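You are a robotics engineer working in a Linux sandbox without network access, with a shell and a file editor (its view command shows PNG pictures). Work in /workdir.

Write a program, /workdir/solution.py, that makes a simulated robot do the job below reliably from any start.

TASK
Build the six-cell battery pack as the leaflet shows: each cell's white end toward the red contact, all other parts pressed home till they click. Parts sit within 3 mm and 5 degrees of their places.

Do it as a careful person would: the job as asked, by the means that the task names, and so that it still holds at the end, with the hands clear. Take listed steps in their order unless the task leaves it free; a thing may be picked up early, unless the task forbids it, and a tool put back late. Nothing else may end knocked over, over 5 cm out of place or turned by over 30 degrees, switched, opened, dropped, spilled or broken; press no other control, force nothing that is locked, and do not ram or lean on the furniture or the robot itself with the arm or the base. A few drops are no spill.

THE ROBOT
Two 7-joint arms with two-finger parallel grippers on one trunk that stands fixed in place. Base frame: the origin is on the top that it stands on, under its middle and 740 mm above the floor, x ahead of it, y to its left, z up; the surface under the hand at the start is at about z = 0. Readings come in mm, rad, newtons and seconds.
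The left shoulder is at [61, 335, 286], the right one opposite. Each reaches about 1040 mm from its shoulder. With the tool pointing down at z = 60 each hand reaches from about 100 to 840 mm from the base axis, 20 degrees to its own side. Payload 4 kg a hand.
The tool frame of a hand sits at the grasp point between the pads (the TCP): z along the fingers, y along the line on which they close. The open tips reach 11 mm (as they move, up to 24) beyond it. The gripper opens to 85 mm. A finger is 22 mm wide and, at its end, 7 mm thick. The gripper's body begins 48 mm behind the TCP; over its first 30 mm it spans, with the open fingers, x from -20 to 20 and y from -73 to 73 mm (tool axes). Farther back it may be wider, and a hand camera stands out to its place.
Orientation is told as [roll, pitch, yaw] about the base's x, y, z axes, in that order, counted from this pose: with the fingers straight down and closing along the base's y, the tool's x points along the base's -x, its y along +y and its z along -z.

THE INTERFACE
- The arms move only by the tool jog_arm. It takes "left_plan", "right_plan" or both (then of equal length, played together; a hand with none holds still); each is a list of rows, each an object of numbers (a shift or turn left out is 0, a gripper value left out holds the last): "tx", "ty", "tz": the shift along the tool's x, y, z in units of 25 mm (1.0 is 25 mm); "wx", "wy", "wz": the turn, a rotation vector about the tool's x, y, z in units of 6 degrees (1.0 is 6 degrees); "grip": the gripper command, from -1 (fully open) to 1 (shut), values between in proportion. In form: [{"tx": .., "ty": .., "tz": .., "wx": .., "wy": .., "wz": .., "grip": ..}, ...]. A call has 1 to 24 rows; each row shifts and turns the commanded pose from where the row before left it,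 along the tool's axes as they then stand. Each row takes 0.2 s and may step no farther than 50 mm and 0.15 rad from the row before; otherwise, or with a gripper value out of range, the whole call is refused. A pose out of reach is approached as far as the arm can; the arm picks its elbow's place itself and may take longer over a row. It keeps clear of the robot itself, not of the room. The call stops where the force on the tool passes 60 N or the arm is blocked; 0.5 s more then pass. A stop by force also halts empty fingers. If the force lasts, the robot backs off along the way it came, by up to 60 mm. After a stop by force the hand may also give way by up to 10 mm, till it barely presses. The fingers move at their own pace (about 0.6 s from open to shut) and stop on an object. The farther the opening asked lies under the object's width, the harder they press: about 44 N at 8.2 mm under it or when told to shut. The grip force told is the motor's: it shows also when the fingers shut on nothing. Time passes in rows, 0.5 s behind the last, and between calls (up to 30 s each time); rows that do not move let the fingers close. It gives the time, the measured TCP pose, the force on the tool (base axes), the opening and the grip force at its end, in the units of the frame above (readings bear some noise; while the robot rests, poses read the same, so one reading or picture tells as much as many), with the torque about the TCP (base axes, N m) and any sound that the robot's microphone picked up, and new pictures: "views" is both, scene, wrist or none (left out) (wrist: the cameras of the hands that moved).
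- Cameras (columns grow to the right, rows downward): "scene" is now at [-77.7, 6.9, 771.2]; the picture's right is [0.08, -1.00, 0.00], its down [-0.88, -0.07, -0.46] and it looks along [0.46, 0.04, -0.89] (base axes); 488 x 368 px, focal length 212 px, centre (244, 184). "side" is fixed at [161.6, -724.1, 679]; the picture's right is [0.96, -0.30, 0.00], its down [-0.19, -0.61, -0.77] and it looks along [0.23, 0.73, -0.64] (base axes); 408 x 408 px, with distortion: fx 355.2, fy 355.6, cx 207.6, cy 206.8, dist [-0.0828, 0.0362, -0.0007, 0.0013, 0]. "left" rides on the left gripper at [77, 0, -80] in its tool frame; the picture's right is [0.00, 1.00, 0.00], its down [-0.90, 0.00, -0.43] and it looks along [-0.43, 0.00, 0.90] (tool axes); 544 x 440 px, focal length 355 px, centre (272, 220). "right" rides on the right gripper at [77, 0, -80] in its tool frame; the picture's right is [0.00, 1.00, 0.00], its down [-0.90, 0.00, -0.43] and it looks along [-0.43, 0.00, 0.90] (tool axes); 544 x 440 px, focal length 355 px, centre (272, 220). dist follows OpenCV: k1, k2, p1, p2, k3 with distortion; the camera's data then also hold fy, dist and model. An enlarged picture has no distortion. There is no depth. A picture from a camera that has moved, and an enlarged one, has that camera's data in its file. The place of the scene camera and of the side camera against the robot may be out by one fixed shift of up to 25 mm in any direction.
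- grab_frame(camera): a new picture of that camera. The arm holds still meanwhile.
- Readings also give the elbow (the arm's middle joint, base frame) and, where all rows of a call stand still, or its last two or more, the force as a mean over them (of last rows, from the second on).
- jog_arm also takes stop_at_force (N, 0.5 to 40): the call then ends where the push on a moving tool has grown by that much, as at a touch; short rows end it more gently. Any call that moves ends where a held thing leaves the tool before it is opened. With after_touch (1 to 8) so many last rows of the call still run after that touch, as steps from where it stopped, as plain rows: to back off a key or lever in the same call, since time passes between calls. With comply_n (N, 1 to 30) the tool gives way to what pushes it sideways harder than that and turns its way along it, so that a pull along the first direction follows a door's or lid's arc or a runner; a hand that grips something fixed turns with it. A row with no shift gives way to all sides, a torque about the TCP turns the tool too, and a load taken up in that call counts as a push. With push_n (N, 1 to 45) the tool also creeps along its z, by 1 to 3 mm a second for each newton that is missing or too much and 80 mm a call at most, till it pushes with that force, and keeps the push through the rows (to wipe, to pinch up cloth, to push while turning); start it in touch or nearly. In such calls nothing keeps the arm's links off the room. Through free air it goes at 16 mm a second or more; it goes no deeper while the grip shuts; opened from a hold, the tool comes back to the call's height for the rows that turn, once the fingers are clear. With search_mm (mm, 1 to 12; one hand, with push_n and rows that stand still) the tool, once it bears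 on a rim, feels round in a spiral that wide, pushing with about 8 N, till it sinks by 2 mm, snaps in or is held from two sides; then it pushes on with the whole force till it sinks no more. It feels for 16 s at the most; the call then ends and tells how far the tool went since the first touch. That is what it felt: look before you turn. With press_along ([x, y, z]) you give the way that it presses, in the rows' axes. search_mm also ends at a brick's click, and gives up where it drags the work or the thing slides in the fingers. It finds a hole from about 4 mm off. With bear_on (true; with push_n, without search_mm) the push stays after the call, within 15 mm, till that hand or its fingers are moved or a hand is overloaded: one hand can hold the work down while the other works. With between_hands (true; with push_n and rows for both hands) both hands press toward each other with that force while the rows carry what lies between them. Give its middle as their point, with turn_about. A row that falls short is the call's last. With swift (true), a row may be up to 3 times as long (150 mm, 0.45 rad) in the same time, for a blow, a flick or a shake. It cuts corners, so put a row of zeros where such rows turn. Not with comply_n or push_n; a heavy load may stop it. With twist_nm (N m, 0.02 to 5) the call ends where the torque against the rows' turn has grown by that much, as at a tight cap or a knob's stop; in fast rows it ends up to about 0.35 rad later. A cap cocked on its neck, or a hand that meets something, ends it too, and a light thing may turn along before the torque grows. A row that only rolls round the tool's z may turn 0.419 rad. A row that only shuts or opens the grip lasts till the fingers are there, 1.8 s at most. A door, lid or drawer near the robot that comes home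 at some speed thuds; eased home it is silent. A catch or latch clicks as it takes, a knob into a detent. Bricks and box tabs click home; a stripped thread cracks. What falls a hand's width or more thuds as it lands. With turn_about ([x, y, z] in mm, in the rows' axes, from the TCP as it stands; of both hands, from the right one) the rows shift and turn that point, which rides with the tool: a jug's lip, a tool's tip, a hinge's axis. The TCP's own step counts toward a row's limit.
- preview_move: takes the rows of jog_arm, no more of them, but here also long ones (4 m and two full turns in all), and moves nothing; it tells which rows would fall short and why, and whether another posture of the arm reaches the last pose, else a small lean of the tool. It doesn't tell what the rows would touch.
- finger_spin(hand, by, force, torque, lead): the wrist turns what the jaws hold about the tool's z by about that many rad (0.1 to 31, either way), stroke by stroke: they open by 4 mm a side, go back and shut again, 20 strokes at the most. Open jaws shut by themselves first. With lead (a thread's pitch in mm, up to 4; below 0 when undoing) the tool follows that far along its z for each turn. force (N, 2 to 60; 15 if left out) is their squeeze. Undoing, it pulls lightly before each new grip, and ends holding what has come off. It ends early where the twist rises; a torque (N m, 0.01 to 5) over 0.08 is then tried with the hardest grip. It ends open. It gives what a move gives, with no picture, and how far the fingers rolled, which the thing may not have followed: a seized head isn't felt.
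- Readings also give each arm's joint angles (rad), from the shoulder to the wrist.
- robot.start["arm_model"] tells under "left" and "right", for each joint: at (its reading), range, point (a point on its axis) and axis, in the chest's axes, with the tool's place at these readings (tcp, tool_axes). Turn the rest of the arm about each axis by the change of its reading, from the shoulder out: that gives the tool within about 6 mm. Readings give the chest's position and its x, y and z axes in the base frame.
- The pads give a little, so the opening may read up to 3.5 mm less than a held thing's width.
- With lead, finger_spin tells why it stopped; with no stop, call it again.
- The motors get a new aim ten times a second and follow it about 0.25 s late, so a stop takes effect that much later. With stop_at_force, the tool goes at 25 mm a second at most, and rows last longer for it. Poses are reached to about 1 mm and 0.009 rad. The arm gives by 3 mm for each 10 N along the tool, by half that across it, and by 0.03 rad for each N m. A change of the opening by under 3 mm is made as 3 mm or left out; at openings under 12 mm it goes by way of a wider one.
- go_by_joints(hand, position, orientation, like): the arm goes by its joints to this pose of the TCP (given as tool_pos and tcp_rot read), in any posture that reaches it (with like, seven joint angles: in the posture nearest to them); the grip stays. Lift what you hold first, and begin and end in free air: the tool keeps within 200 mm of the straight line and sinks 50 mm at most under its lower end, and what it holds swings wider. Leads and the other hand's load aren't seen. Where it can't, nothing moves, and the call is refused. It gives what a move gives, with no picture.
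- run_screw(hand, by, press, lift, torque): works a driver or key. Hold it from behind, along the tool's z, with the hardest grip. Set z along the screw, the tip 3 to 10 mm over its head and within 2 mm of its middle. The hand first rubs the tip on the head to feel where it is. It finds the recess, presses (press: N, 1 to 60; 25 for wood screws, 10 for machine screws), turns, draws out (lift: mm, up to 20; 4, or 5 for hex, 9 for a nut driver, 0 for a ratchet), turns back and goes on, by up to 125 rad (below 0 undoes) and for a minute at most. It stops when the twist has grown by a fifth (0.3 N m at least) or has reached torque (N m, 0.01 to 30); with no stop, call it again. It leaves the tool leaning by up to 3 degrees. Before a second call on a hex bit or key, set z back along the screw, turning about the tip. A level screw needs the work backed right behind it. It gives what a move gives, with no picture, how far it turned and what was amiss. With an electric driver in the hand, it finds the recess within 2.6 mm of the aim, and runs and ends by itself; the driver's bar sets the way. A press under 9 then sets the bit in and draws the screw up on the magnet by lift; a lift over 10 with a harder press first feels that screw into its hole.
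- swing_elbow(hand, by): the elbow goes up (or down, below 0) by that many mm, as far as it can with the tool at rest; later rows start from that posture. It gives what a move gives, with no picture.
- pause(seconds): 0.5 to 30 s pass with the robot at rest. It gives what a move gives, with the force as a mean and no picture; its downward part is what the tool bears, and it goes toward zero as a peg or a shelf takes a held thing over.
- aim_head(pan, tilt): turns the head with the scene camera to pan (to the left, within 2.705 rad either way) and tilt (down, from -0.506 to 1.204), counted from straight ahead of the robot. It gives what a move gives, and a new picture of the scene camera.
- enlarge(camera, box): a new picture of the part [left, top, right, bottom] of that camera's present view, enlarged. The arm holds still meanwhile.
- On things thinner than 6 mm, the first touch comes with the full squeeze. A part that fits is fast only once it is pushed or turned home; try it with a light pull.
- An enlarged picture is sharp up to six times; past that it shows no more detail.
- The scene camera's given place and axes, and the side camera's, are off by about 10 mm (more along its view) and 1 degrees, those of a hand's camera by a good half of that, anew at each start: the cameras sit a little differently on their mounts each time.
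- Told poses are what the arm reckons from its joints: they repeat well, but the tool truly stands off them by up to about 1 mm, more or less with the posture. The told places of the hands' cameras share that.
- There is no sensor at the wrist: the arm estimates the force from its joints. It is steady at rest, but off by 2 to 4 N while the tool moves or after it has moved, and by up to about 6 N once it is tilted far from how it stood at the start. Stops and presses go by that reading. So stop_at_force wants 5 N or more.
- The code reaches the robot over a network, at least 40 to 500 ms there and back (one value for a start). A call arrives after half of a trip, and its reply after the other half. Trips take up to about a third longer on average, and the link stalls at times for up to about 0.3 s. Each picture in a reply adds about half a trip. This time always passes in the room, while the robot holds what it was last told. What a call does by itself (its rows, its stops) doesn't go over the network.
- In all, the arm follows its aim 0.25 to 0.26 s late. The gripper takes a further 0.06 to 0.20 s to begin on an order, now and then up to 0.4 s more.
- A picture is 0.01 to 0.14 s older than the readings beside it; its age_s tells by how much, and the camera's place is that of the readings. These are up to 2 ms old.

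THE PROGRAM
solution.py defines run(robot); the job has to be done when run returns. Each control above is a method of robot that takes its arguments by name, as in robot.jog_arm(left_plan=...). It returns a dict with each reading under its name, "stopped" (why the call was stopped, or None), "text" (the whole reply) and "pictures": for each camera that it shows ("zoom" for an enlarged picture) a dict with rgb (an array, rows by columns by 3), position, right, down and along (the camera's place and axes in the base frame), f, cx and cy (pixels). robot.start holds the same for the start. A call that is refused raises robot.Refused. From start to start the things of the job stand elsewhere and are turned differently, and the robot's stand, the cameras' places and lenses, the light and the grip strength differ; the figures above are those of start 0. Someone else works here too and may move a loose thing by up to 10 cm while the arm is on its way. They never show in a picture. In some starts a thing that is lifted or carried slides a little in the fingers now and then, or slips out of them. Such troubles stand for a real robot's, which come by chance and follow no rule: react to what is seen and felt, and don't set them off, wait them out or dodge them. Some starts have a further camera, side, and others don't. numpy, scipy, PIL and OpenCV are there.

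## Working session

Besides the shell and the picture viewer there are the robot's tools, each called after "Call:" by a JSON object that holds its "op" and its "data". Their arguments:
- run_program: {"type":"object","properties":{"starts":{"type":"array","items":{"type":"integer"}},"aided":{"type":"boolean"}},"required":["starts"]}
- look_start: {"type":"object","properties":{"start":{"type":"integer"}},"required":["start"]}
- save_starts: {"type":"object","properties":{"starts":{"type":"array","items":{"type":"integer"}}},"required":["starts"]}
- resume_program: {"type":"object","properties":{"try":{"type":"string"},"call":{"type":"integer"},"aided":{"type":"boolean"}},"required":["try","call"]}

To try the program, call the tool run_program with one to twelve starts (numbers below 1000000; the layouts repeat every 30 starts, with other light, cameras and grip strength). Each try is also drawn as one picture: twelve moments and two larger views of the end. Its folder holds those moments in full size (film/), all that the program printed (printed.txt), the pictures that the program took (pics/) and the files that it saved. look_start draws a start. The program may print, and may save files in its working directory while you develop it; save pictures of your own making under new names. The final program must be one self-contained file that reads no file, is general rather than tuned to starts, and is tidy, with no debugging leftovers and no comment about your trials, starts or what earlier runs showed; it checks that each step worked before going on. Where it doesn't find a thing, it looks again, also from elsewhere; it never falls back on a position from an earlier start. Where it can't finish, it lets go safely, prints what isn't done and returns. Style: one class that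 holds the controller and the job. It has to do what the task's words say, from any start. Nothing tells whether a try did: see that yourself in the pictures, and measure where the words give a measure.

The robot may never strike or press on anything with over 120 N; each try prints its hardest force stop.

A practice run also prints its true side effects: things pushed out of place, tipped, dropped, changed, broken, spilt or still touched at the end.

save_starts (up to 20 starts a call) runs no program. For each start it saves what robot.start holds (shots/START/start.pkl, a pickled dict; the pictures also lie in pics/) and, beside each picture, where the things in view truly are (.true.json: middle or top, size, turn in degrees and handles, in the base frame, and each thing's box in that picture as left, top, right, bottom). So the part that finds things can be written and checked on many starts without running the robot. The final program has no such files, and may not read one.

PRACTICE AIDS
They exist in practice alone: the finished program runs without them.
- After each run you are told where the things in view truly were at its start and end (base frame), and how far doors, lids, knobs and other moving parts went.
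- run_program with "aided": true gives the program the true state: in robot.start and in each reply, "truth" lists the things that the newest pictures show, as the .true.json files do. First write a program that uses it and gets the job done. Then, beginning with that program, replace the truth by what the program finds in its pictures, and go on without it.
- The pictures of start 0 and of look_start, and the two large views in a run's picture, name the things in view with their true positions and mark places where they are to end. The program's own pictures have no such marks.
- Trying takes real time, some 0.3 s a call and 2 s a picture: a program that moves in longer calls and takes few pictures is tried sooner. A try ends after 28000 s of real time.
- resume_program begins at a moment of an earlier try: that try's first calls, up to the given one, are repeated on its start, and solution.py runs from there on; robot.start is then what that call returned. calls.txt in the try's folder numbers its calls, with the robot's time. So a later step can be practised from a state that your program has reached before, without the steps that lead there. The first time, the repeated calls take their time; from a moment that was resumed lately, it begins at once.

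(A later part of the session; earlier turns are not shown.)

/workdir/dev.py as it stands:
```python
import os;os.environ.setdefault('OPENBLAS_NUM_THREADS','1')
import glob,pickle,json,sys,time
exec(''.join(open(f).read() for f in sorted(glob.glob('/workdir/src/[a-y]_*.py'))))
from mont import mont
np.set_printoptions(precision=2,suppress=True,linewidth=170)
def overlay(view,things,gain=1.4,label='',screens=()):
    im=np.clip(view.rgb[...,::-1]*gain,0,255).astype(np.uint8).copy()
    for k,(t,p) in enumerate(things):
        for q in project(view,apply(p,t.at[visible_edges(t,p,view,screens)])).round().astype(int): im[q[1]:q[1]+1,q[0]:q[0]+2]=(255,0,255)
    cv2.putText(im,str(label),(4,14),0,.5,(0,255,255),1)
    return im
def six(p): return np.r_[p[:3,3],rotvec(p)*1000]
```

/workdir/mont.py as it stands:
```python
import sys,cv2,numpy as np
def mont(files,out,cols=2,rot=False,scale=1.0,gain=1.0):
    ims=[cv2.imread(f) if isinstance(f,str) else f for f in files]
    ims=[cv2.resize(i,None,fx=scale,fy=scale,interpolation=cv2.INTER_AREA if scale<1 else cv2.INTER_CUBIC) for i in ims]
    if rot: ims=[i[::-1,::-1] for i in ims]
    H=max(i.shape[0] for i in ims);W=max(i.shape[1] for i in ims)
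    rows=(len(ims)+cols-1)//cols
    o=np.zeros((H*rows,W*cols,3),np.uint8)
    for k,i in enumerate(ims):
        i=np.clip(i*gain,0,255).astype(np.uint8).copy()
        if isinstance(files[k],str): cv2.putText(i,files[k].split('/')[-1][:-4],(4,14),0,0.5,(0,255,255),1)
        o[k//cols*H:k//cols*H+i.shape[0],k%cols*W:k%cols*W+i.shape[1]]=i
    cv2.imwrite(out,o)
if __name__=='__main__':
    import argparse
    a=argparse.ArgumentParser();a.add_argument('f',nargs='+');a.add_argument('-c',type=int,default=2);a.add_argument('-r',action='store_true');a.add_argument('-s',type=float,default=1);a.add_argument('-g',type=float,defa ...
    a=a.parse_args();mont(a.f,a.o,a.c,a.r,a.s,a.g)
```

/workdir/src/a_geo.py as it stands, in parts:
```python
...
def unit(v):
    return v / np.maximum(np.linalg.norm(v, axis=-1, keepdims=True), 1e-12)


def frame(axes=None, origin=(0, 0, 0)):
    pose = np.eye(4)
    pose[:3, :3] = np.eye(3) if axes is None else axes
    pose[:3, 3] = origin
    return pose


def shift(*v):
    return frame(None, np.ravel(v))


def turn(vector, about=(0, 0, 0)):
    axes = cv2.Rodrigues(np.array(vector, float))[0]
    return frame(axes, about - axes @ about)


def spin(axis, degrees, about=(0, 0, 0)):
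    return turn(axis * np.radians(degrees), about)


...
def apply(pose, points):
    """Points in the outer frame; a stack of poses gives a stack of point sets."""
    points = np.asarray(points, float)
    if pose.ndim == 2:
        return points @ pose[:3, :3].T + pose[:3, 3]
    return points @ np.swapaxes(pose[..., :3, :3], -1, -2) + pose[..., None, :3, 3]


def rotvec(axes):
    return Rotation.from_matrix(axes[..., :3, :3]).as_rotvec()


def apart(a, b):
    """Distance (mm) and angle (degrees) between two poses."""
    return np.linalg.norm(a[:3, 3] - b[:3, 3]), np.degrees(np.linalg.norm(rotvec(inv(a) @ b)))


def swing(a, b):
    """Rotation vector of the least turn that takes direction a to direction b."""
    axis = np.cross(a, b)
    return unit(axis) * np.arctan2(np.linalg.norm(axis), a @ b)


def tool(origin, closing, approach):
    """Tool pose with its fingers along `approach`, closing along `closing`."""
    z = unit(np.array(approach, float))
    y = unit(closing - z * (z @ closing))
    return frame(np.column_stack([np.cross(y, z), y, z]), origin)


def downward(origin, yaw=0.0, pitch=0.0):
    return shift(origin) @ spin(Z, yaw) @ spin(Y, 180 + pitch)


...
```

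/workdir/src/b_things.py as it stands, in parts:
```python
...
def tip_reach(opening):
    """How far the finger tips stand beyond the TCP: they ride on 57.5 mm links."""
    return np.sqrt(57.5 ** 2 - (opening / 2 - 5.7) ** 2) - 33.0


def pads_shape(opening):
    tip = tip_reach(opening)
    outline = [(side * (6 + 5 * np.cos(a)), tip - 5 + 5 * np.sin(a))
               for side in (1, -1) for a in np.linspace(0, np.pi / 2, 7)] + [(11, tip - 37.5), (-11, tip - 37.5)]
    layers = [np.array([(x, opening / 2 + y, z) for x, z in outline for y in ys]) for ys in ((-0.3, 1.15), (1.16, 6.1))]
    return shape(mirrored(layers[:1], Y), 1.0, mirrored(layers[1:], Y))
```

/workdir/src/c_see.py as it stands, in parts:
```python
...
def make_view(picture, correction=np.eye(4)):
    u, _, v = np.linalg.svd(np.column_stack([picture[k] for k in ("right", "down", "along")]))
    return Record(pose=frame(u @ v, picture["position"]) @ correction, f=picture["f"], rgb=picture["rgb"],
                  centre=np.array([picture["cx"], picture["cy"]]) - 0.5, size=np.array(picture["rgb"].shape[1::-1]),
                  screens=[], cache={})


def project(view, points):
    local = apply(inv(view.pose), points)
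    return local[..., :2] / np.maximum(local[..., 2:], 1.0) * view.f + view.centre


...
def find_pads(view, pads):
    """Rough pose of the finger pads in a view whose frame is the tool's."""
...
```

View /workdir/v/a.png

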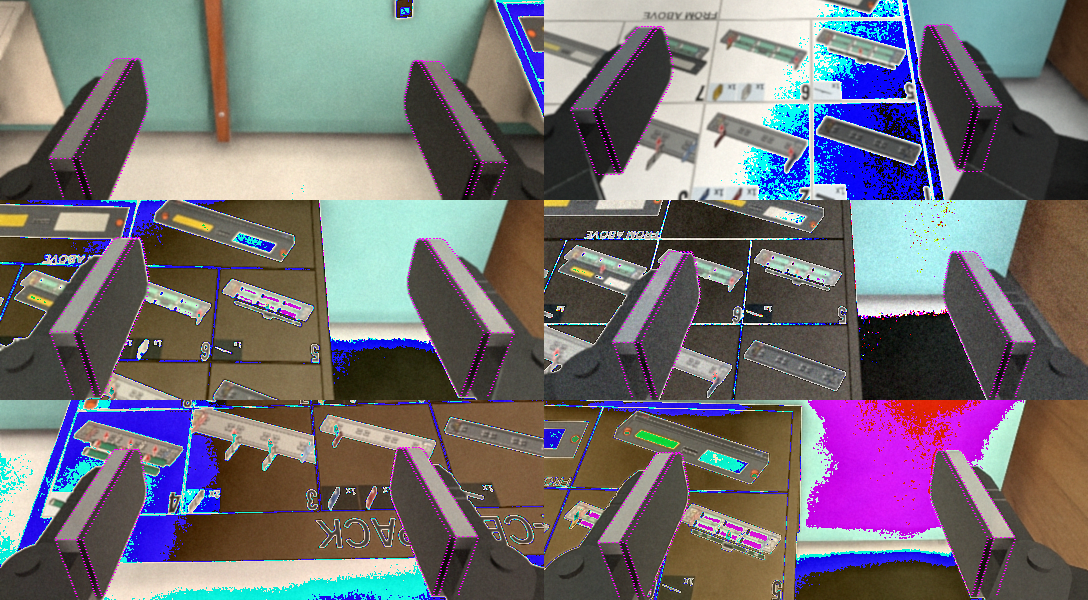

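```bash
cd /workdir; sed -i 's/view.rgb\[...,::-1\]\*gain/view.rgb[...,::-1]*float(gain)/' dev.py; cat > src/d_arm.py <<'E'


# --------------------------------------------------------------------------
# The arms: a plain model with the elbow up, and paths as rows for jog_arm
# --------------------------------------------------------------------------

SHOULDER = {"left": np.array([60.0, 330.0, 286.0]), "right": np.array([60.0, -330.0, 286.0])}
UPPER_ARM, FOREARM, WRIST_TO_TCP = 420.8, 314.4, 309.5


def posture(hand, poses):
    """Span from shoulder to wrist, bend and roll of the wrist, and the places of elbow and wrist."""
    wrist = poses[..., :3, 3] - WRIST_TO_TCP * poses[..., :3, 2]
    line = wrist - SHOULDER[hand]
    span = np.linalg.norm(line, axis=-1)
    out = unit(line * (1, 1, 0))
    rise = np.arcsin(line[..., 2] / span) + np.arccos(
        np.clip((UPPER_ARM ** 2 + span ** 2 - FOREARM ** 2) / (2 * UPPER_ARM * span), -1, 1))
    elbow = SHOULDER[hand] + UPPER_ARM * (np.cos(rise)[..., None] * out + np.sin(rise)[..., None] * Z)
    local = np.einsum("...ij,...i->...j", poses[..., :3, :3], unit(wrist - elbow))
    roll = np.arctan2(-local[..., 1], local[..., 0]) * (1 if hand == "left" else -1)
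    return Record(span=span, bend=np.arccos(np.clip(local[..., 2], -1, 1)), roll=roll, elbow=elbow, wrist=wrist)


def glide(start, goal, windings=0, stride=45.0, sweep=0.14):
    """Poses along a straight line, the tool leaning over the short way and rolling about its own z."""
    lean = swing(start[:3, 2], goal[:3, 2])
    rest = inv(turn(lean) @ start) @ goal
    roll = np.arctan2(rest[1, 0], rest[0, 0]) + 2 * np.pi * windings
    way = goal[:3, 3] - start[:3, 3]
    count = int(np.ceil(max(np.linalg.norm(way) / stride, np.hypot(np.linalg.norm(lean), roll) / sweep, 1)))
    return [frame((turn(lean * s) @ start @ turn(Z * roll * s))[:3, :3], start[:3, 3] + s * way)
            for s in np.arange(1, count + 1) / count]


def as_rows(start, poses):
    rows = []
    for a, b in zip([start, *poses], poses):
        step = inv(a) @ b
        values = np.r_[step[:3, 3] / 25, np.degrees(rotvec(step)) / 6]
        rows.append(dict(zip(("tx", "ty", "tz", "wx", "wy", "wz"), map(float, values))))
    return rows


def grip_value(opening):
    return float(np.clip(1 - opening / 42.6, -1, 1))
E
cat > exp.py <<'E'
import sys;sys.path.insert(0,'/workdir')
from dev import *
class B:
    def __init__(s,robot):
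        s.robot=robot;s.now=robot.start;s.aim={h:s.pose(h) for h in HANDS};s.cor={};s.t0=time.time()
    def pose(s,h): return frame(Rotation.from_euler('xyz',s.now[h+'_tcp_rot']).as_matrix()@np.diag([-1.,1,-1]),s.now[h+'_tool_pos'])
    def show(s,h,tag=''):
        n=s.now;extra=[l for l in n['text'].split('\n') if not l.startswith(('left','right','t:','chest','head'))]
        print(tag,h[0],n[h+'_tool_pos'],'F',n[h+'_force'],'w',n[h+'_opening'],n[h+'_finger_force'],'q',np.round(n[h+'_joint angles'],1).tolist(),'t',n['t'],round(time.time()-s.t0),n['stopped'] or '',*extra)
    def jog(s,h,poses,grip=None,**k):
        rows=as_rows(s.aim[h],poses)
        if grip is not None: rows[0]['grip']=grip_value(grip)
        for i in range(0,len(rows),24):
            s.now=s.robot.jog_arm(**{h+'_plan':rows[i:i+24]},**k)
            if s.now['stopped']: break
        s.aim[h]=poses[-1];d,a=apart(s.aim[h],s.pose(h))
        if s.now['stopped'] or k or d>2.5 or a>1.2:
            if not k: s.show(h,f'OFF {d:.1f} {a:.1f}')
            s.aim[h]=s.pose(h)
    def path(s,h,goal,**k):
        q7=s.now[h+'_joint angles'][6];best=None
        for w in(0,1,-1):
            P=glide(s.aim[h],goal,w,**k);r=np.unwrap(np.r_[q7,posture(h,np.array([s.aim[h]]+P)).roll])
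            c=max(abs(r[-1]),3)+1e-3*len(P)
            if best is None or c<best[0]: best=(c,P)
        return best[1]
    def go(s,h,goal,grip=None,stride=45,**k): s.jog(h,s.path(h,goal,stride=stride),grip,**k)
    def grip(s,h,w):
        s.now=s.robot.jog_arm(**{h+'_plan':[dict(grip=grip_value(w))]});s.show(h,f'grip{w}')
    def snap(s,h,pts=None,name=None,pad=8):
        if pts is None: r=s.robot.grab_frame(camera=h)
        else:
            v=Record(pose=s.pose(h)@MOUNT@s.cor.get(h,np.eye(4)),f=354.8,centre=np.array([271.5,219.5]));u=project(v,pts);c=(u.max(0)+u.min(0))/2
            w=min(272,max(46,(np.ptp(u,axis=0)/2*(1,544/440)).max()+pad));w=np.array([w,w*440/544]);c=np.clip(c,w,np.array([544,440])-w)
            r=s.robot.enlarge(camera=h,box=[int(round(x)) for x in(*(c-w),*(c+w))])
        p=list(r['pictures'].values())[0];v=make_view(p,s.cor.get(h,np.eye(4)));v.tool=make_view(p).pose@inv(MOUNT);v.opening=s.now[h+'_opening']
        if name: cv2.imwrite(name+'.png',p['rgb'][...,::-1]);pickle.dump(dict(p,opening=v.opening,hand=h),open(name+'.pkl','wb'))
        return v
    def calib(s,h,pic=None):
        v=make_view(pic or s.robot.grab_frame(camera=h)['pictures'][h]);v.pose=MOUNT.copy();p,sc=find_pads(v,pads_shape(s.now[h+'_opening']));s.cor[h]=inv(MOUNT)@inv(p)@MOUNT;print('calib',h,six(s.cor[h]),sc)
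    def see(s,h,thing,pose,name,reaches=(3,2,1.2,.8,.5,.4),slack=(5,5,5,.1,.1,.1),fingers=False):
        v=s.snap(h,apply(pose,thing.corners),name)
        sc=[(pads_shape(v.opening),v.tool)] if fingers else []
        p,q=fit(thing,pose,[v],reaches,slack,sc);cv2.imwrite(name+'_o.png',overlay(v,[(thing,p)],screens=sc))
        print(name,'moved',p[:3,3]-pose[:3,3],np.degrees(rotvec(p@inv(pose))),round(q,2));return p,v
TR0=shift(420.2,15.5,0)@spin(Z,-90)
def flat(x,y,z,yaw): return shift(x,y,z)@spin(Z,yaw)@spin(Y,90)
def at_tip(point,closing,approach,w): return tool(point,closing,approach)@shift(0,0,-tip_reach(w))
E
cat > solution.py <<'E'
import sys;sys.path.insert(0,'/workdir')
from exp import *
def run(robot):
    b=B(robot)
    for h in HANDS: b.calib(h,robot.start['pictures'][h])
    b.go('left',downward((420,250,250),0));b.show('left')
    P=flat(582,-256,2.7,129)
    g=at_tip(P[:3,3]*(1,1,0)+(0,0,1),P[:3,1],-Z,52)
    print(posture('right',g).roll,posture('right',g@spin(Z,180)).roll)
    g=min((g,g@spin(Z,180)),key=lambda g:abs(posture('right',g).roll))
    b.go('right',g@shift(0,0,-40),grip=64);b.show('right')
    P,v=b.see('right',BRIDGE,P,'a',slack=(5,5,.2,.01,.01,.1))
    g=at_tip(P[:3,3]*(1,1,0)+(0,0,1),P[:3,1]*np.sign(P[:3,1]@g[:3,1]),-Z,52)
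    b.go('right',g,stride=10,stop_at_force=8);b.show('right','down')
    b.grip('right',40)
    held=inv(b.pose('right'))@P
    b.go('right',b.aim['right']@shift(0,0,-130));b.show('right')
    P,v=b.see('right',BRIDGE,b.pose('right')@held,'b',fingers=True);held=inv(v.tool)@P
    print('held',held)
    # hand-over
    a=np.array([0,1,-1])/2**.5;bb=np.array([0,-1,-1])/2**.5
    up=np.sign(held[0,2])
    A=tool((0,0,0),np.cross(a,-bb*up),a);A=shift(np.array([330,-30,130])-(A@held)[:3,3])@A
    print('roll',posture('right',A))
    b.go('right',A);b.show('right','HO')
    P=b.pose('right')@held
    gB=min((P@at_tip((0,0,9.5-9),X*s,-Z,5) for s in(1,-1)),key=lambda g:abs(posture('left',g).roll))
    print(posture('left',gB))
    b.go('left',gB@shift(0,0,-120),grip=18);b.go('left',gB@shift(0,0,-30));b.show('left')
    b.snap('left',None,'c0');b.snap('right',None,'c1')
    P2,v=b.see('left',BRIDGE,P,'c',slack=(2,2,2,.01,.01,.01),fingers=True)
    gB=P2@inv(P)@gB
    print(robot.preview_move(left_plan=as_rows(b.aim['left'],[gB]))['text'])
    b.go('left',gB,stride=8,stop_at_force=8);b.show('left','in')
    b.snap('right',None,'d1');b.snap('left',None,'d0')
    b.grip('left',0);b.show('right')
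    b.grip('right',66);held=inv(b.pose('left'))@P2
    b.go('right',b.aim['right']@shift(0,0,-70));b.snap('right',None,'e1')
    P,v=b.see('left',BRIDGE,b.pose('left')@held,'e',fingers=True,slack=(1,1,1,.03,.03,.03));held=inv(v.tool)@P;print(held)
    b.snap('scene',None,'sc');b.snap('side',None,'sd')
    b.go('right',downward((400,-380,200),90))
    seat=TR0@shift(108,0,22.5)
    T=min((seat@spin(Z,a)@inv(held) for a in(0,180)),key=lambda g:abs(posture('left',g).roll))
    b.go('left',shift(0,0,120)@T);b.go('left',shift(0,0,25)@T);b.show('left')
    v=b.snap('left',apply(seat,[(-35,-35,-10),(35,35,-10),(0,0,40),(-35,35,-10),(35,-35,-10)]),'f')
    sc=[(pads_shape(v.opening),v.tool),(BRIDGE,v.tool@held)]
    TR,q=fit(TRAY,TR0,[v],(2,1.2,.8,.5,.4),(2,2,2,.002,.002,.005),sc);print('tray',six(inv(TR0)@TR),q);cv2.imwrite('f_o.png',overlay(v,[(TRAY,TR)],screens=sc))
    T=TR@inv(TR0)@T
    b.go('left',shift(0,0,12)@T);b.show('left');print(T[:3,3])
    b.go('left',shift(0,0,-3)@T,stride=2,stop_at_force=8);b.show('left','touch')
    b.snap('left',apply(seat,BRIDGE.corners),'g')
    for f in (8,15,25,35,45):
        b.jog('left',[b.aim['left']]*6,push_n=f);b.show('left',f'push{f}')
    b.grip('left',14)
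    b.go('left',shift(0,0,40)@T)
    b.see('left',BRIDGE,TR@inv(TR0)@seat,'h')
E
```

```text
(no output)
```

Call:
{"op": "run_program", "data": {"starts": [0]}}

```text
start 0: the program crashed; ended at 38 s after 23 calls; force stops 0; side effects: wb plus is still touched; picture: runs/008_start0/film.png
truly, at the start (base frame, mm): lithium cell middle [288.0, 392.0, 17.0], turned -100.0 degrees; lithium cell middle [336.0, 383.0, 17.0], turned 80.0 degrees; lithium cell middle [383.0, 375.0, 17.0], turned -100.0 degrees; lithium cell middle [272.0, 301.0, 17.0], turned 80.0 degrees; lithium cell middle [319.0, 293.0, 17.0], turned 80.0 degrees; lithium cell middle [366.0, 284.0, 17.0], turned -100.0 degrees; blue contact bridge middle [566.0, -324.0, 3.0], turned -169.0 degrees; red contact bridge middle [582.0, -256.0, 3.0], turned 129.0 degrees; white contact bridge middle [210.0, -235.0, 3.0], turned 169.0 degrees; white contact bridge middle [286.0, -267.0, 3.0], turned 91.0 degrees; protection board middle [556.0, 43.0, 4.0], turned -90.0 degrees; yellow fuse middle [190.0, 93.0, 3.0], turned -97.0 degrees; white thermal switch middle [294.0, -321.0, 3.0], turned -170.0 degrees; battery lid middle [314.0, 4.0, 7.0], turned -87.0 degrees; locking pin middle [513.0, -196.0, 7.0], turned 152.0 degrees; locking pin middle [270.0, -225.0, 7.0], turned 125.0 degrees
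truly, at the end (base frame, mm): lithium cell middle [288.0, 392.0, 17.0], turned -100.0 degrees; lithium cell middle [336.0, 383.0, 17.0], turned 80.0 degrees; lithium cell middle [383.0, 375.0, 17.0], turned -100.0 degrees; lithium cell middle [272.0, 301.0, 17.0], turned 80.0 degrees; lithium cell middle [319.0, 293.0, 17.0], turned 80.0 degrees; lithium cell middle [366.0, 284.0, 17.0], turned -100.0 degrees; blue contact bridge middle [566.0, -324.0, 3.0], turned -169.0 degrees; red contact bridge middle [331.0, -29.0, 129.0], turned -90.0 degrees; white contact bridge middle [210.0, -235.0, 3.0], turned 169.0 degrees; white contact bridge middle [286.0, -267.0, 3.0], turned 91.0 degrees; protection board middle [556.0, 43.0, 4.0], turned -90.0 degrees; yellow fuse middle [190.0, 93.0, 3.0], turned -97.0 degrees; white thermal switch middle [294.0, -321.0, 3.0], turned -170.0 degrees; battery lid middle [314.0, 4.0, 7.0], turned -87.0 degrees; locking pin middle [513.0, -196.0, 7.0], turned 152.0 degrees; locking pin middle [270.0, -225.0, 7.0], turned 125.0 degrees
F [-1.4, 1.0, 2.5] w 64.1 0.1 q [0.3, 0.8, 0.2, 1.6, -0.2, 0.7, -0.9] t 10.8 6 
grip40 r [581.6, -256.2, 22.6] F [-1.7, 0.9, 2.9] w 52.6 44.2 q [0.3, 0.8, 0.2, 1.6, -0.2, 0.7, -0.9] t 12.2 6 
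 r [582.3, -255.6, 152.4] F [-1.3, 1.1, 0.8] w 52.6 44.1 q [0.3, 0.7, 0.2, 1.5, -0.2, 1.0, -0.9] t 13.8 8 
b moved [-0.88 -0.48 -0.76] [ 0.05 -0.15 -0.09] 0.94
held [[-0.   -0.   -1.   -0.73]
 [-0.    1.   -0.   -0.  ]
 [ 1.    0.   -0.   20.01]
 [ 0.    0.    0.    1.  ]]
roll namespace(span=np.float64(288.3877035609422), bend=np.float64(0.7587614619886321), roll=np.float64(-0.42377417223999936), elbow=array([ 241.05, -285.42,  663.24]), wrist=array([ 330.  , -263.51,  362.48]))
HO r [330.3, -44.2, 143.1] F [0.4, -1.5, -0.5] w 52.6 44.3 q [-0.2, 0.5, -0.5, 2.4, -1.5, 0.5, -0.5] t 17.2 11 
namespace(span=np.float64(308.86406005230214), bend=np.float64(0.705945460561629), roll=np.float64(1.0666190275491838), elbow=array([234.23, 251.5 , 660.91]), wrist=array([332.13, 207.38, 365.41]))
 l [330.3, 8.9, 167.7] F [-1.9, -0.1, -0.9] w 18.4 0.1 q [0.0, 0.4, -0.4, 2.3, -1.4, 0.6, 0.9] t 25.3 16 
c moved [-0.29 -0.36 -0.88] [0.12 0.05 0.03] 0.88
every row is in reach
in l [329.9, -12.2, 145.4] F [-2.4, -0.4, 0.2] w 18.4 0.0 q [0.1, 0.5, -0.4, 2.3, -1.6, 0.5, 1.1] t 30.1 20 
grip0 l [330.2, -12.4, 145.8] F [-0.9, -1.0, 0.5] w 5.0 42.1 q [0.1, 0.5, -0.4, 2.3, -1.6, 0.5, 1.1] t 32.9 23 
 r [331.0, -43.1, 143.3] F [0.2, -0.7, 0.2] w 52.6 43.2 q [-0.2, 0.5, -0.5, 2.4, -1.5, 0.5, -0.5] t 32.9 23 
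grip66 r [330.9, -43.1, 143.2] F [-0.5, -1.4, 1.4] w 66.2 0.0 q [-0.2, 0.5, -0.5, 2.4, -1.5, 0.5, -0.5] t 34.3 24 
e moved [-0.06  0.42 -0.41] [ 1.98 -0.98 -0.68] 0.83
[[ 0.02 -1.   -0.    0.27]
 [-1.   -0.02  0.03 -0.76]
 [-0.03  0.   -1.   24.81]
 [ 0.    0.    0.    1.  ]]
Traceback (most recent call last):
  File "solution.py", line 40, in run
    b.snap('scene',None,'sc');b.snap('side',None,'sd')
    ~~~~~~^^^^^^^^^^^^^^^^^^^
  File "/workdir/exp.py", line 36, in snap
    p=list(r['pictures'].values())[0];v=make_view(p,s.cor.get(h,np.eye(4)));v.tool=make_view(p).pose@inv(MOUNT);v.opening=s.now[h+'_opening']
                                                                                                                          ~~~~~^^^^^^^^^^^^^^
KeyError: 'scene_opening'
```

```bash
cd /workdir; d=$(ls -d runs/*|tail -1); head -c 4200 $d/printed.txt; cd $d; python3 ../../mont.py a_o.png b_o.png c0.png c_o.png d0.png d1.png e1.png e_o.png sd.png f_o.png g.png h_o.png -c 4 -s 0.75
```

```text
calib left [ 6.59  0.07 20.    0.68 -0.28 -4.  ] 0.8378904
calib right [ 0.49  3.27  3.01  5.86  4.9  -6.8 ] 0.95621604
 l [421.0, 250.3, 249.8] F [-1.0, -0.1, 0.3] w 85.3 0.1 q [-0.2, 0.2, -0.5, 1.8, 0.1, 1.1, 2.8] t 3.3 2 
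-1.030942012159629 2.1106506414301647
 r [581.8, -255.6, 62.0] F [0.1, -1.1, 1.9] w 64.4 0.0 q [0.3, 0.8, 0.2, 1.5, -0.2, 0.8, -0.9] t 7.6 4 
a moved [-0.13  0.41 -0.1 ] [ 0.07 -0.02 -0.32] 0.96
down r [581.6, -256.2, 22.1] F [-1.4, 1.0, 2.5] w 64.1 0.1 q [0.3, 0.8, 0.2, 1.6, -0.2, 0.7, -0.9] t 10.8 6 
grip40 r [581.6, -256.2, 22.6] F [-1.7, 0.9, 2.9] w 52.6 44.2 q [0.3, 0.8, 0.2, 1.6, -0.2, 0.7, -0.9] t 12.2 6 
 r [582.3, -255.6, 152.4] F [-1.3, 1.1, 0.8] w 52.6 44.1 q [0.3, 0.7, 0.2, 1.5, -0.2, 1.0, -0.9] t 13.8 8 
b moved [-0.88 -0.48 -0.76] [ 0.05 -0.15 -0.09] 0.94
held [[-0.   -0.   -1.   -0.73]
 [-0.    1.   -0.   -0.  ]
 [ 1.    0.   -0.   20.01]
 [ 0.    0.    0.    1.  ]]
roll namespace(span=np.float64(288.3877035609422), bend=np.float64(0.7587614619886321), roll=np.float64(-0.42377417223999936), elbow=array([ 241.05, -285.42,  663.24]), wrist=array([ 330.  , -263.51,  362.48]))
HO r [330.3, -44.2, 143.1] F [0.4, -1.5, -0.5] w 52.6 44.3 q [-0.2, 0.5, -0.5, 2.4, -1.5, 0.5, -0.5] t 17.2 11 
namespace(span=np.float64(308.86406005230214), bend=np.float64(0.705945460561629), roll=np.float64(1.0666190275491838), elbow=array([234.23, 251.5 , 660.91]), wrist=array([332.13, 207.38, 365.41]))
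 l [330.3, 8.9, 167.7] F [-1.9, -0.1, -0.9] w 18.4 0.1 q [0.0, 0.4, -0.4, 2.3, -1.4, 0.6, 0.9] t 25.3 16 
c moved [-0.29 -0.36 -0.88] [0.12 0.05 0.03] 0.88
every row is in reach
in l [329.9, -12.2, 145.4] F [-2.4, -0.4, 0.2] w 18.4 0.0 q [0.1, 0.5, -0.4, 2.3, -1.6, 0.5, 1.1] t 30.1 20 
grip0 l [330.2, -12.4, 145.8] F [-0.9, -1.0, 0.5] w 5.0 42.1 q [0.1, 0.5, -0.4, 2.3, -1.6, 0.5, 1.1] t 32.9 23 
 r [331.0, -43.1, 143.3] F [0.2, -0.7, 0.2] w 52.6 43.2 q [-0.2, 0.5, -0.5, 2.4, -1.5, 0.5, -0.5] t 32.9 23 
grip66 r [330.9, -43.1, 143.2] F [-0.5, -1.4, 1.4] w 66.2 0.0 q [-0.2, 0.5, -0.5, 2.4, -1.5, 0.5, -0.5] t 34.3 24 
e moved [-0.06  0.42 -0.41] [ 1.98 -0.98 -0.68] 0.83
[[ 0.02 -1.   -0.    0.27]
 [-1.   -0.02  0.03 -0.76]
 [-0.03  0.   -1.   24.81]
 [ 0.    0.    0.    1.  ]]
Traceback (most recent call last):
  File "solution.py", line 40, in run
    b.snap('scene',None,'sc');b.snap('side',None,'sd')
    ~~~~~~^^^^^^^^^^^^^^^^^^^
  File "/workdir/exp.py", line 36, in snap
    p=list(r['pictures'].values())[0];v=make_view(p,s.cor.get(h,np.eye(4)));v.tool=make_view(p).pose@inv(MOUNT);v.opening=s.now[h+'_opening']
                                                                                                                          ~~~~~^^^^^^^^^^^^^^
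KeyError: 'scene_opening'[ WARN:0@0.053] global loadsave.cpp:275 findDecoder imread_('sd.png'): can't open/read file: check file path/integrity
[ WARN:0@0.053] global loadsave.cpp:275 findDecoder imread_('f_o.png'): can't open/read file: check file path/integrity
[ WARN:0@0.053] global loadsave.cpp:275 findDecoder imread_('g.png'): can't open/read file: check file path/integrity
[ WARN:0@0.053] global loadsave.cpp:275 findDecoder imread_('h_o.png'): can't open/read file: check file path/integrity
Traceback (most recent call last):
  File "/workdir/runs/008_start0/../../mont.py", line 17, in <module>
    a=a.parse_args();mont(a.f,a.o,a.c,a.r,a.s,a.g)
                     ~~~~^^^^^^^^^^^^^^^^^^^^^^^^^
  File "/workdir/runs/008_start0/../../mont.py", line 4, in mont
    ims=[cv2.resize(i,None,fx=scale,fy=scale,interpolation=cv2.INTER_AREA if scale<1 else cv2.INTER_CUBIC) for i in ims]
         ~~~~~~~~~~^^^^^^^^^^^^^^^^^^^^^^^^^^^^^^^^^^^^^^^^^^^^^^^^^^^^^^^^^^^^^^^^^^^^^^^^^^^^^^^^^^^^^^^
cv2.error: OpenCV(4.12.0) /io/opencv/modules/imgproc/src/resize.cpp:4208: error: (-215:Assertion failed) !ssize.empty() in function 'resize'
```

View /workdir/v/a.png

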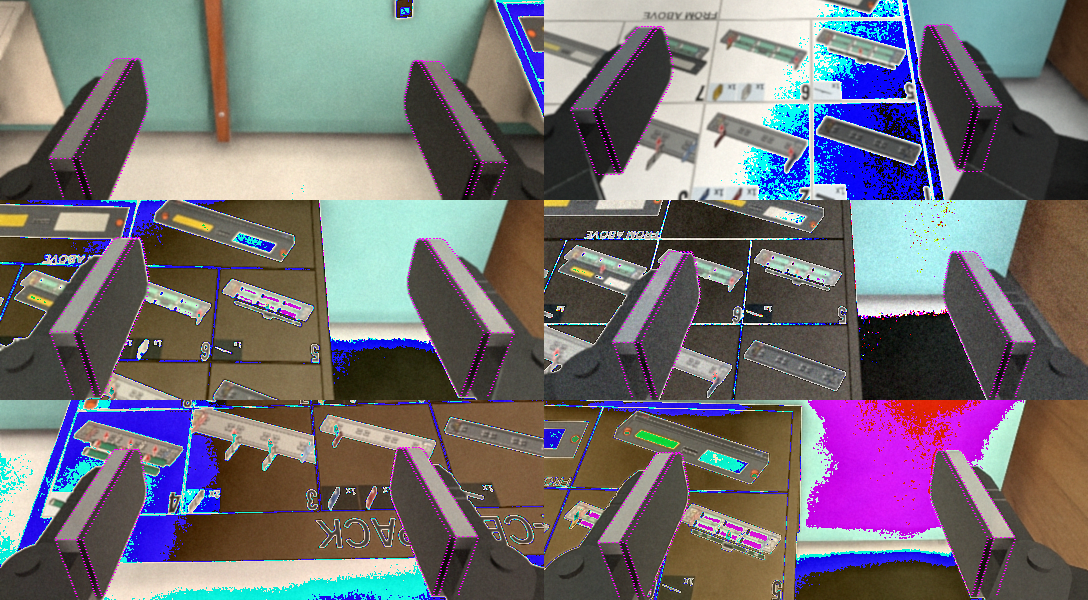

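```bash
cd /workdir; ls; wc -l src/*.py exp.py dev.py solution.py; cat src/a_geo.py
```

```text
__pycache__
dev.py
exp.py
kin.py
lib0.py
meas.py
mont.py
pics
runs
shots
solution.py
src
start0
v
  156 src/a_geo.py
   48 src/b_things.py
  158 src/c_see.py
   46 src/d_arm.py
   48 exp.py
   12 dev.py
   56 solution.py
  524 total
import itertools
from types import SimpleNamespace as Record

import cv2
import numpy as np
from scipy.spatial import ConvexHull
from scipy.spatial.transform import Rotation

X, Y, Z = np.eye(3)
HANDS = ("left", "right")
OTHER = {"left": "right", "right": "left"}


# --------------------------------------------------------------------------
# Poses: 4 x 4 matrices, millimetres and radians
# --------------------------------------------------------------------------

def unit(v):
    return v / np.maximum(np.linalg.norm(v, axis=-1, keepdims=True), 1e-12)


def frame(axes=None, origin=(0, 0, 0)):
    pose = np.eye(4)
    pose[:3, :3] = np.eye(3) if axes is None else axes
    pose[:3, 3] = origin
    return pose


def shift(*v):
    return frame(None, np.ravel(v))


def turn(vector, about=(0, 0, 0)):
    axes = cv2.Rodrigues(np.array(vector, float))[0]
    return frame(axes, about - axes @ about)


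def spin(axis, degrees, about=(0, 0, 0)):
    return turn(axis * np.radians(degrees), about)


def inv(pose):
    return np.linalg.inv(pose)


def apply(pose, points):
    """Points in the outer frame; a stack of poses gives a stack of point sets."""
    points = np.asarray(points, float)
    if pose.ndim == 2:
        return points @ pose[:3, :3].T + pose[:3, 3]
    return points @ np.swapaxes(pose[..., :3, :3], -1, -2) + pose[..., None, :3, 3]


def rotvec(axes):
    return Rotation.from_matrix(axes[..., :3, :3]).as_rotvec()


def apart(a, b):
    """Distance (mm) and angle (degrees) between two poses."""
    return np.linalg.norm(a[:3, 3] - b[:3, 3]), np.degrees(np.linalg.norm(rotvec(inv(a) @ b)))


def swing(a, b):
    """Rotation vector of the least turn that takes direction a to direction b."""
    axis = np.cross(a, b)
    return unit(axis) * np.arctan2(np.linalg.norm(axis), a @ b)


def tool(origin, closing, approach):
    """Tool pose with its fingers along `approach`, closing along `closing`."""
    z = unit(np.array(approach, float))
    y = unit(closing - z * (z @ closing))
    return frame(np.column_stack([np.cross(y, z), y, z]), origin)


def downward(origin, yaw=0.0, pitch=0.0):
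    return shift(origin) @ spin(Z, yaw) @ spin(Y, 180 + pitch)


# --------------------------------------------------------------------------
# Shapes: unions of convex solids, with samples along their edges
# --------------------------------------------------------------------------

def block(xs, ys, zs, top=0.0, bottom=0.0):
    """Corners of a box; `top` and `bottom` are the chamfers of these faces."""
    (x0, x1), (y0, y1), (z0, z1) = sorted(xs), sorted(ys), sorted(zs)
    layers = ((z0, bottom), (z0 + bottom, 0), (z1 - top, 0), (z1, top))
    return np.unique([(x, y, z) for z, c in layers
                      for x in (x0 + c, x1 - c) for y in (y0 + c, y1 - c)], axis=0).astype(float)


def pm(half, middle=0.0):
    return middle - half, middle + half


def lathe(profile, sides=32):
    angles = np.arange(sides) * 2 * np.pi / sides
    return np.array([(r * np.cos(a), r * np.sin(a), z) for r, z in profile for a in angles])


def mirrored(solids, *axes):
    for axis in axes:
        solids = solids + [s * (1 - 2 * axis) for s in solids]
    return solids


def depth_in(planes, points):
    return -(points @ planes[:, :3].T + planes[:, 3]).max(axis=1)


def shape(solids, step=1.5, marks=()):
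    """`marks` are thin prints on the solids: they show edges but hide nothing."""
    planes, rows = [], []
    for corners in [*solids, *marks]:
        hull = ConvexHull(corners)
        normals = hull.equations[:, :3]
        planes.append(np.unique(hull.equations.round(6), axis=0))
        for i, (simplex, neighbours) in enumerate(zip(hull.simplices, hull.neighbors)):
            for k, j in enumerate(neighbours):
                a, b = corners[np.delete(simplex, k)]
                length = np.linalg.norm(b - a)
                if j > i and normals[i] @ normals[j] < 0.9999 and length > 0.3:
                    count = max(1, round(length / step))
                    rows += [np.r_[a + (b - a) * (m + 0.5) / count, (b - a) / length, normals[i], normals[j],
                                   len(planes) - 1] for m in range(count)]
    rows = np.array(rows)
    at, along, first, second, owner = rows[:, :3], rows[:, 3:6], rows[:, 6:9], rows[:, 9:12], rows[:, 12]
    keep = np.ones(len(rows), bool)
    for k, solid in enumerate(planes[:len(solids)]):
        def buried(a, b, solid=solid):
            return depth_in(solid, at + 0.15 * (a * first + b * second)) > 0
        seam = (buried(1, -1) & ~buried(1, 1)) | (buried(-1, 1) & ~buried(1, 1))
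        flush = (depth_in(solid, at + 0.15 * first) > -0.01) | (depth_in(solid, at + 0.15 * second) > -0.01)
        keep &= (owner == k) | ~((seam & flush) | (depth_in(solid, at) > 0.03))
    corners = np.vstack(solids)
    return Record(solids=solids, planes=planes[:len(solids)], corners=corners[ConvexHull(corners).vertices],
                  balls=[(s.mean(axis=0), np.linalg.norm(s - s.mean(axis=0), axis=1).max()) for s in solids],
                  at=at[keep], along=along[keep], first=first[keep], second=second[keep],
                  printed=owner[keep] >= len(solids))


def screened(thing, pose, points, eye):
    """Which points the thing hides from the eye."""
    points, eye = apply(inv(pose), points), apply(inv(pose), eye)
    rays = unit(points - eye)
    hidden = np.zeros(len(points), bool)
    for planes, (middle, radius) in zip(thing.planes, thing.balls):
        near = np.flatnonzero(~hidden & (np.sum((middle - eye) ** 2) - (rays @ (middle - eye)) ** 2 < radius ** 2))
        if len(near):
            a = points[near] @ planes[:, :3].T + planes[:, 3] + 0.05
            b = planes[:, :3] @ eye + planes[:, 3] + 0.05
            cross = a / np.where(a == b, 1e-9, a - b)
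            enter = np.where(a > 0, np.where(b > 0, 2, cross), 0).max(axis=1)
            leave = np.where((a <= 0) & (b > 0), cross, 1).min(axis=1)
            hidden[near] = enter < leave
    return hidden
```

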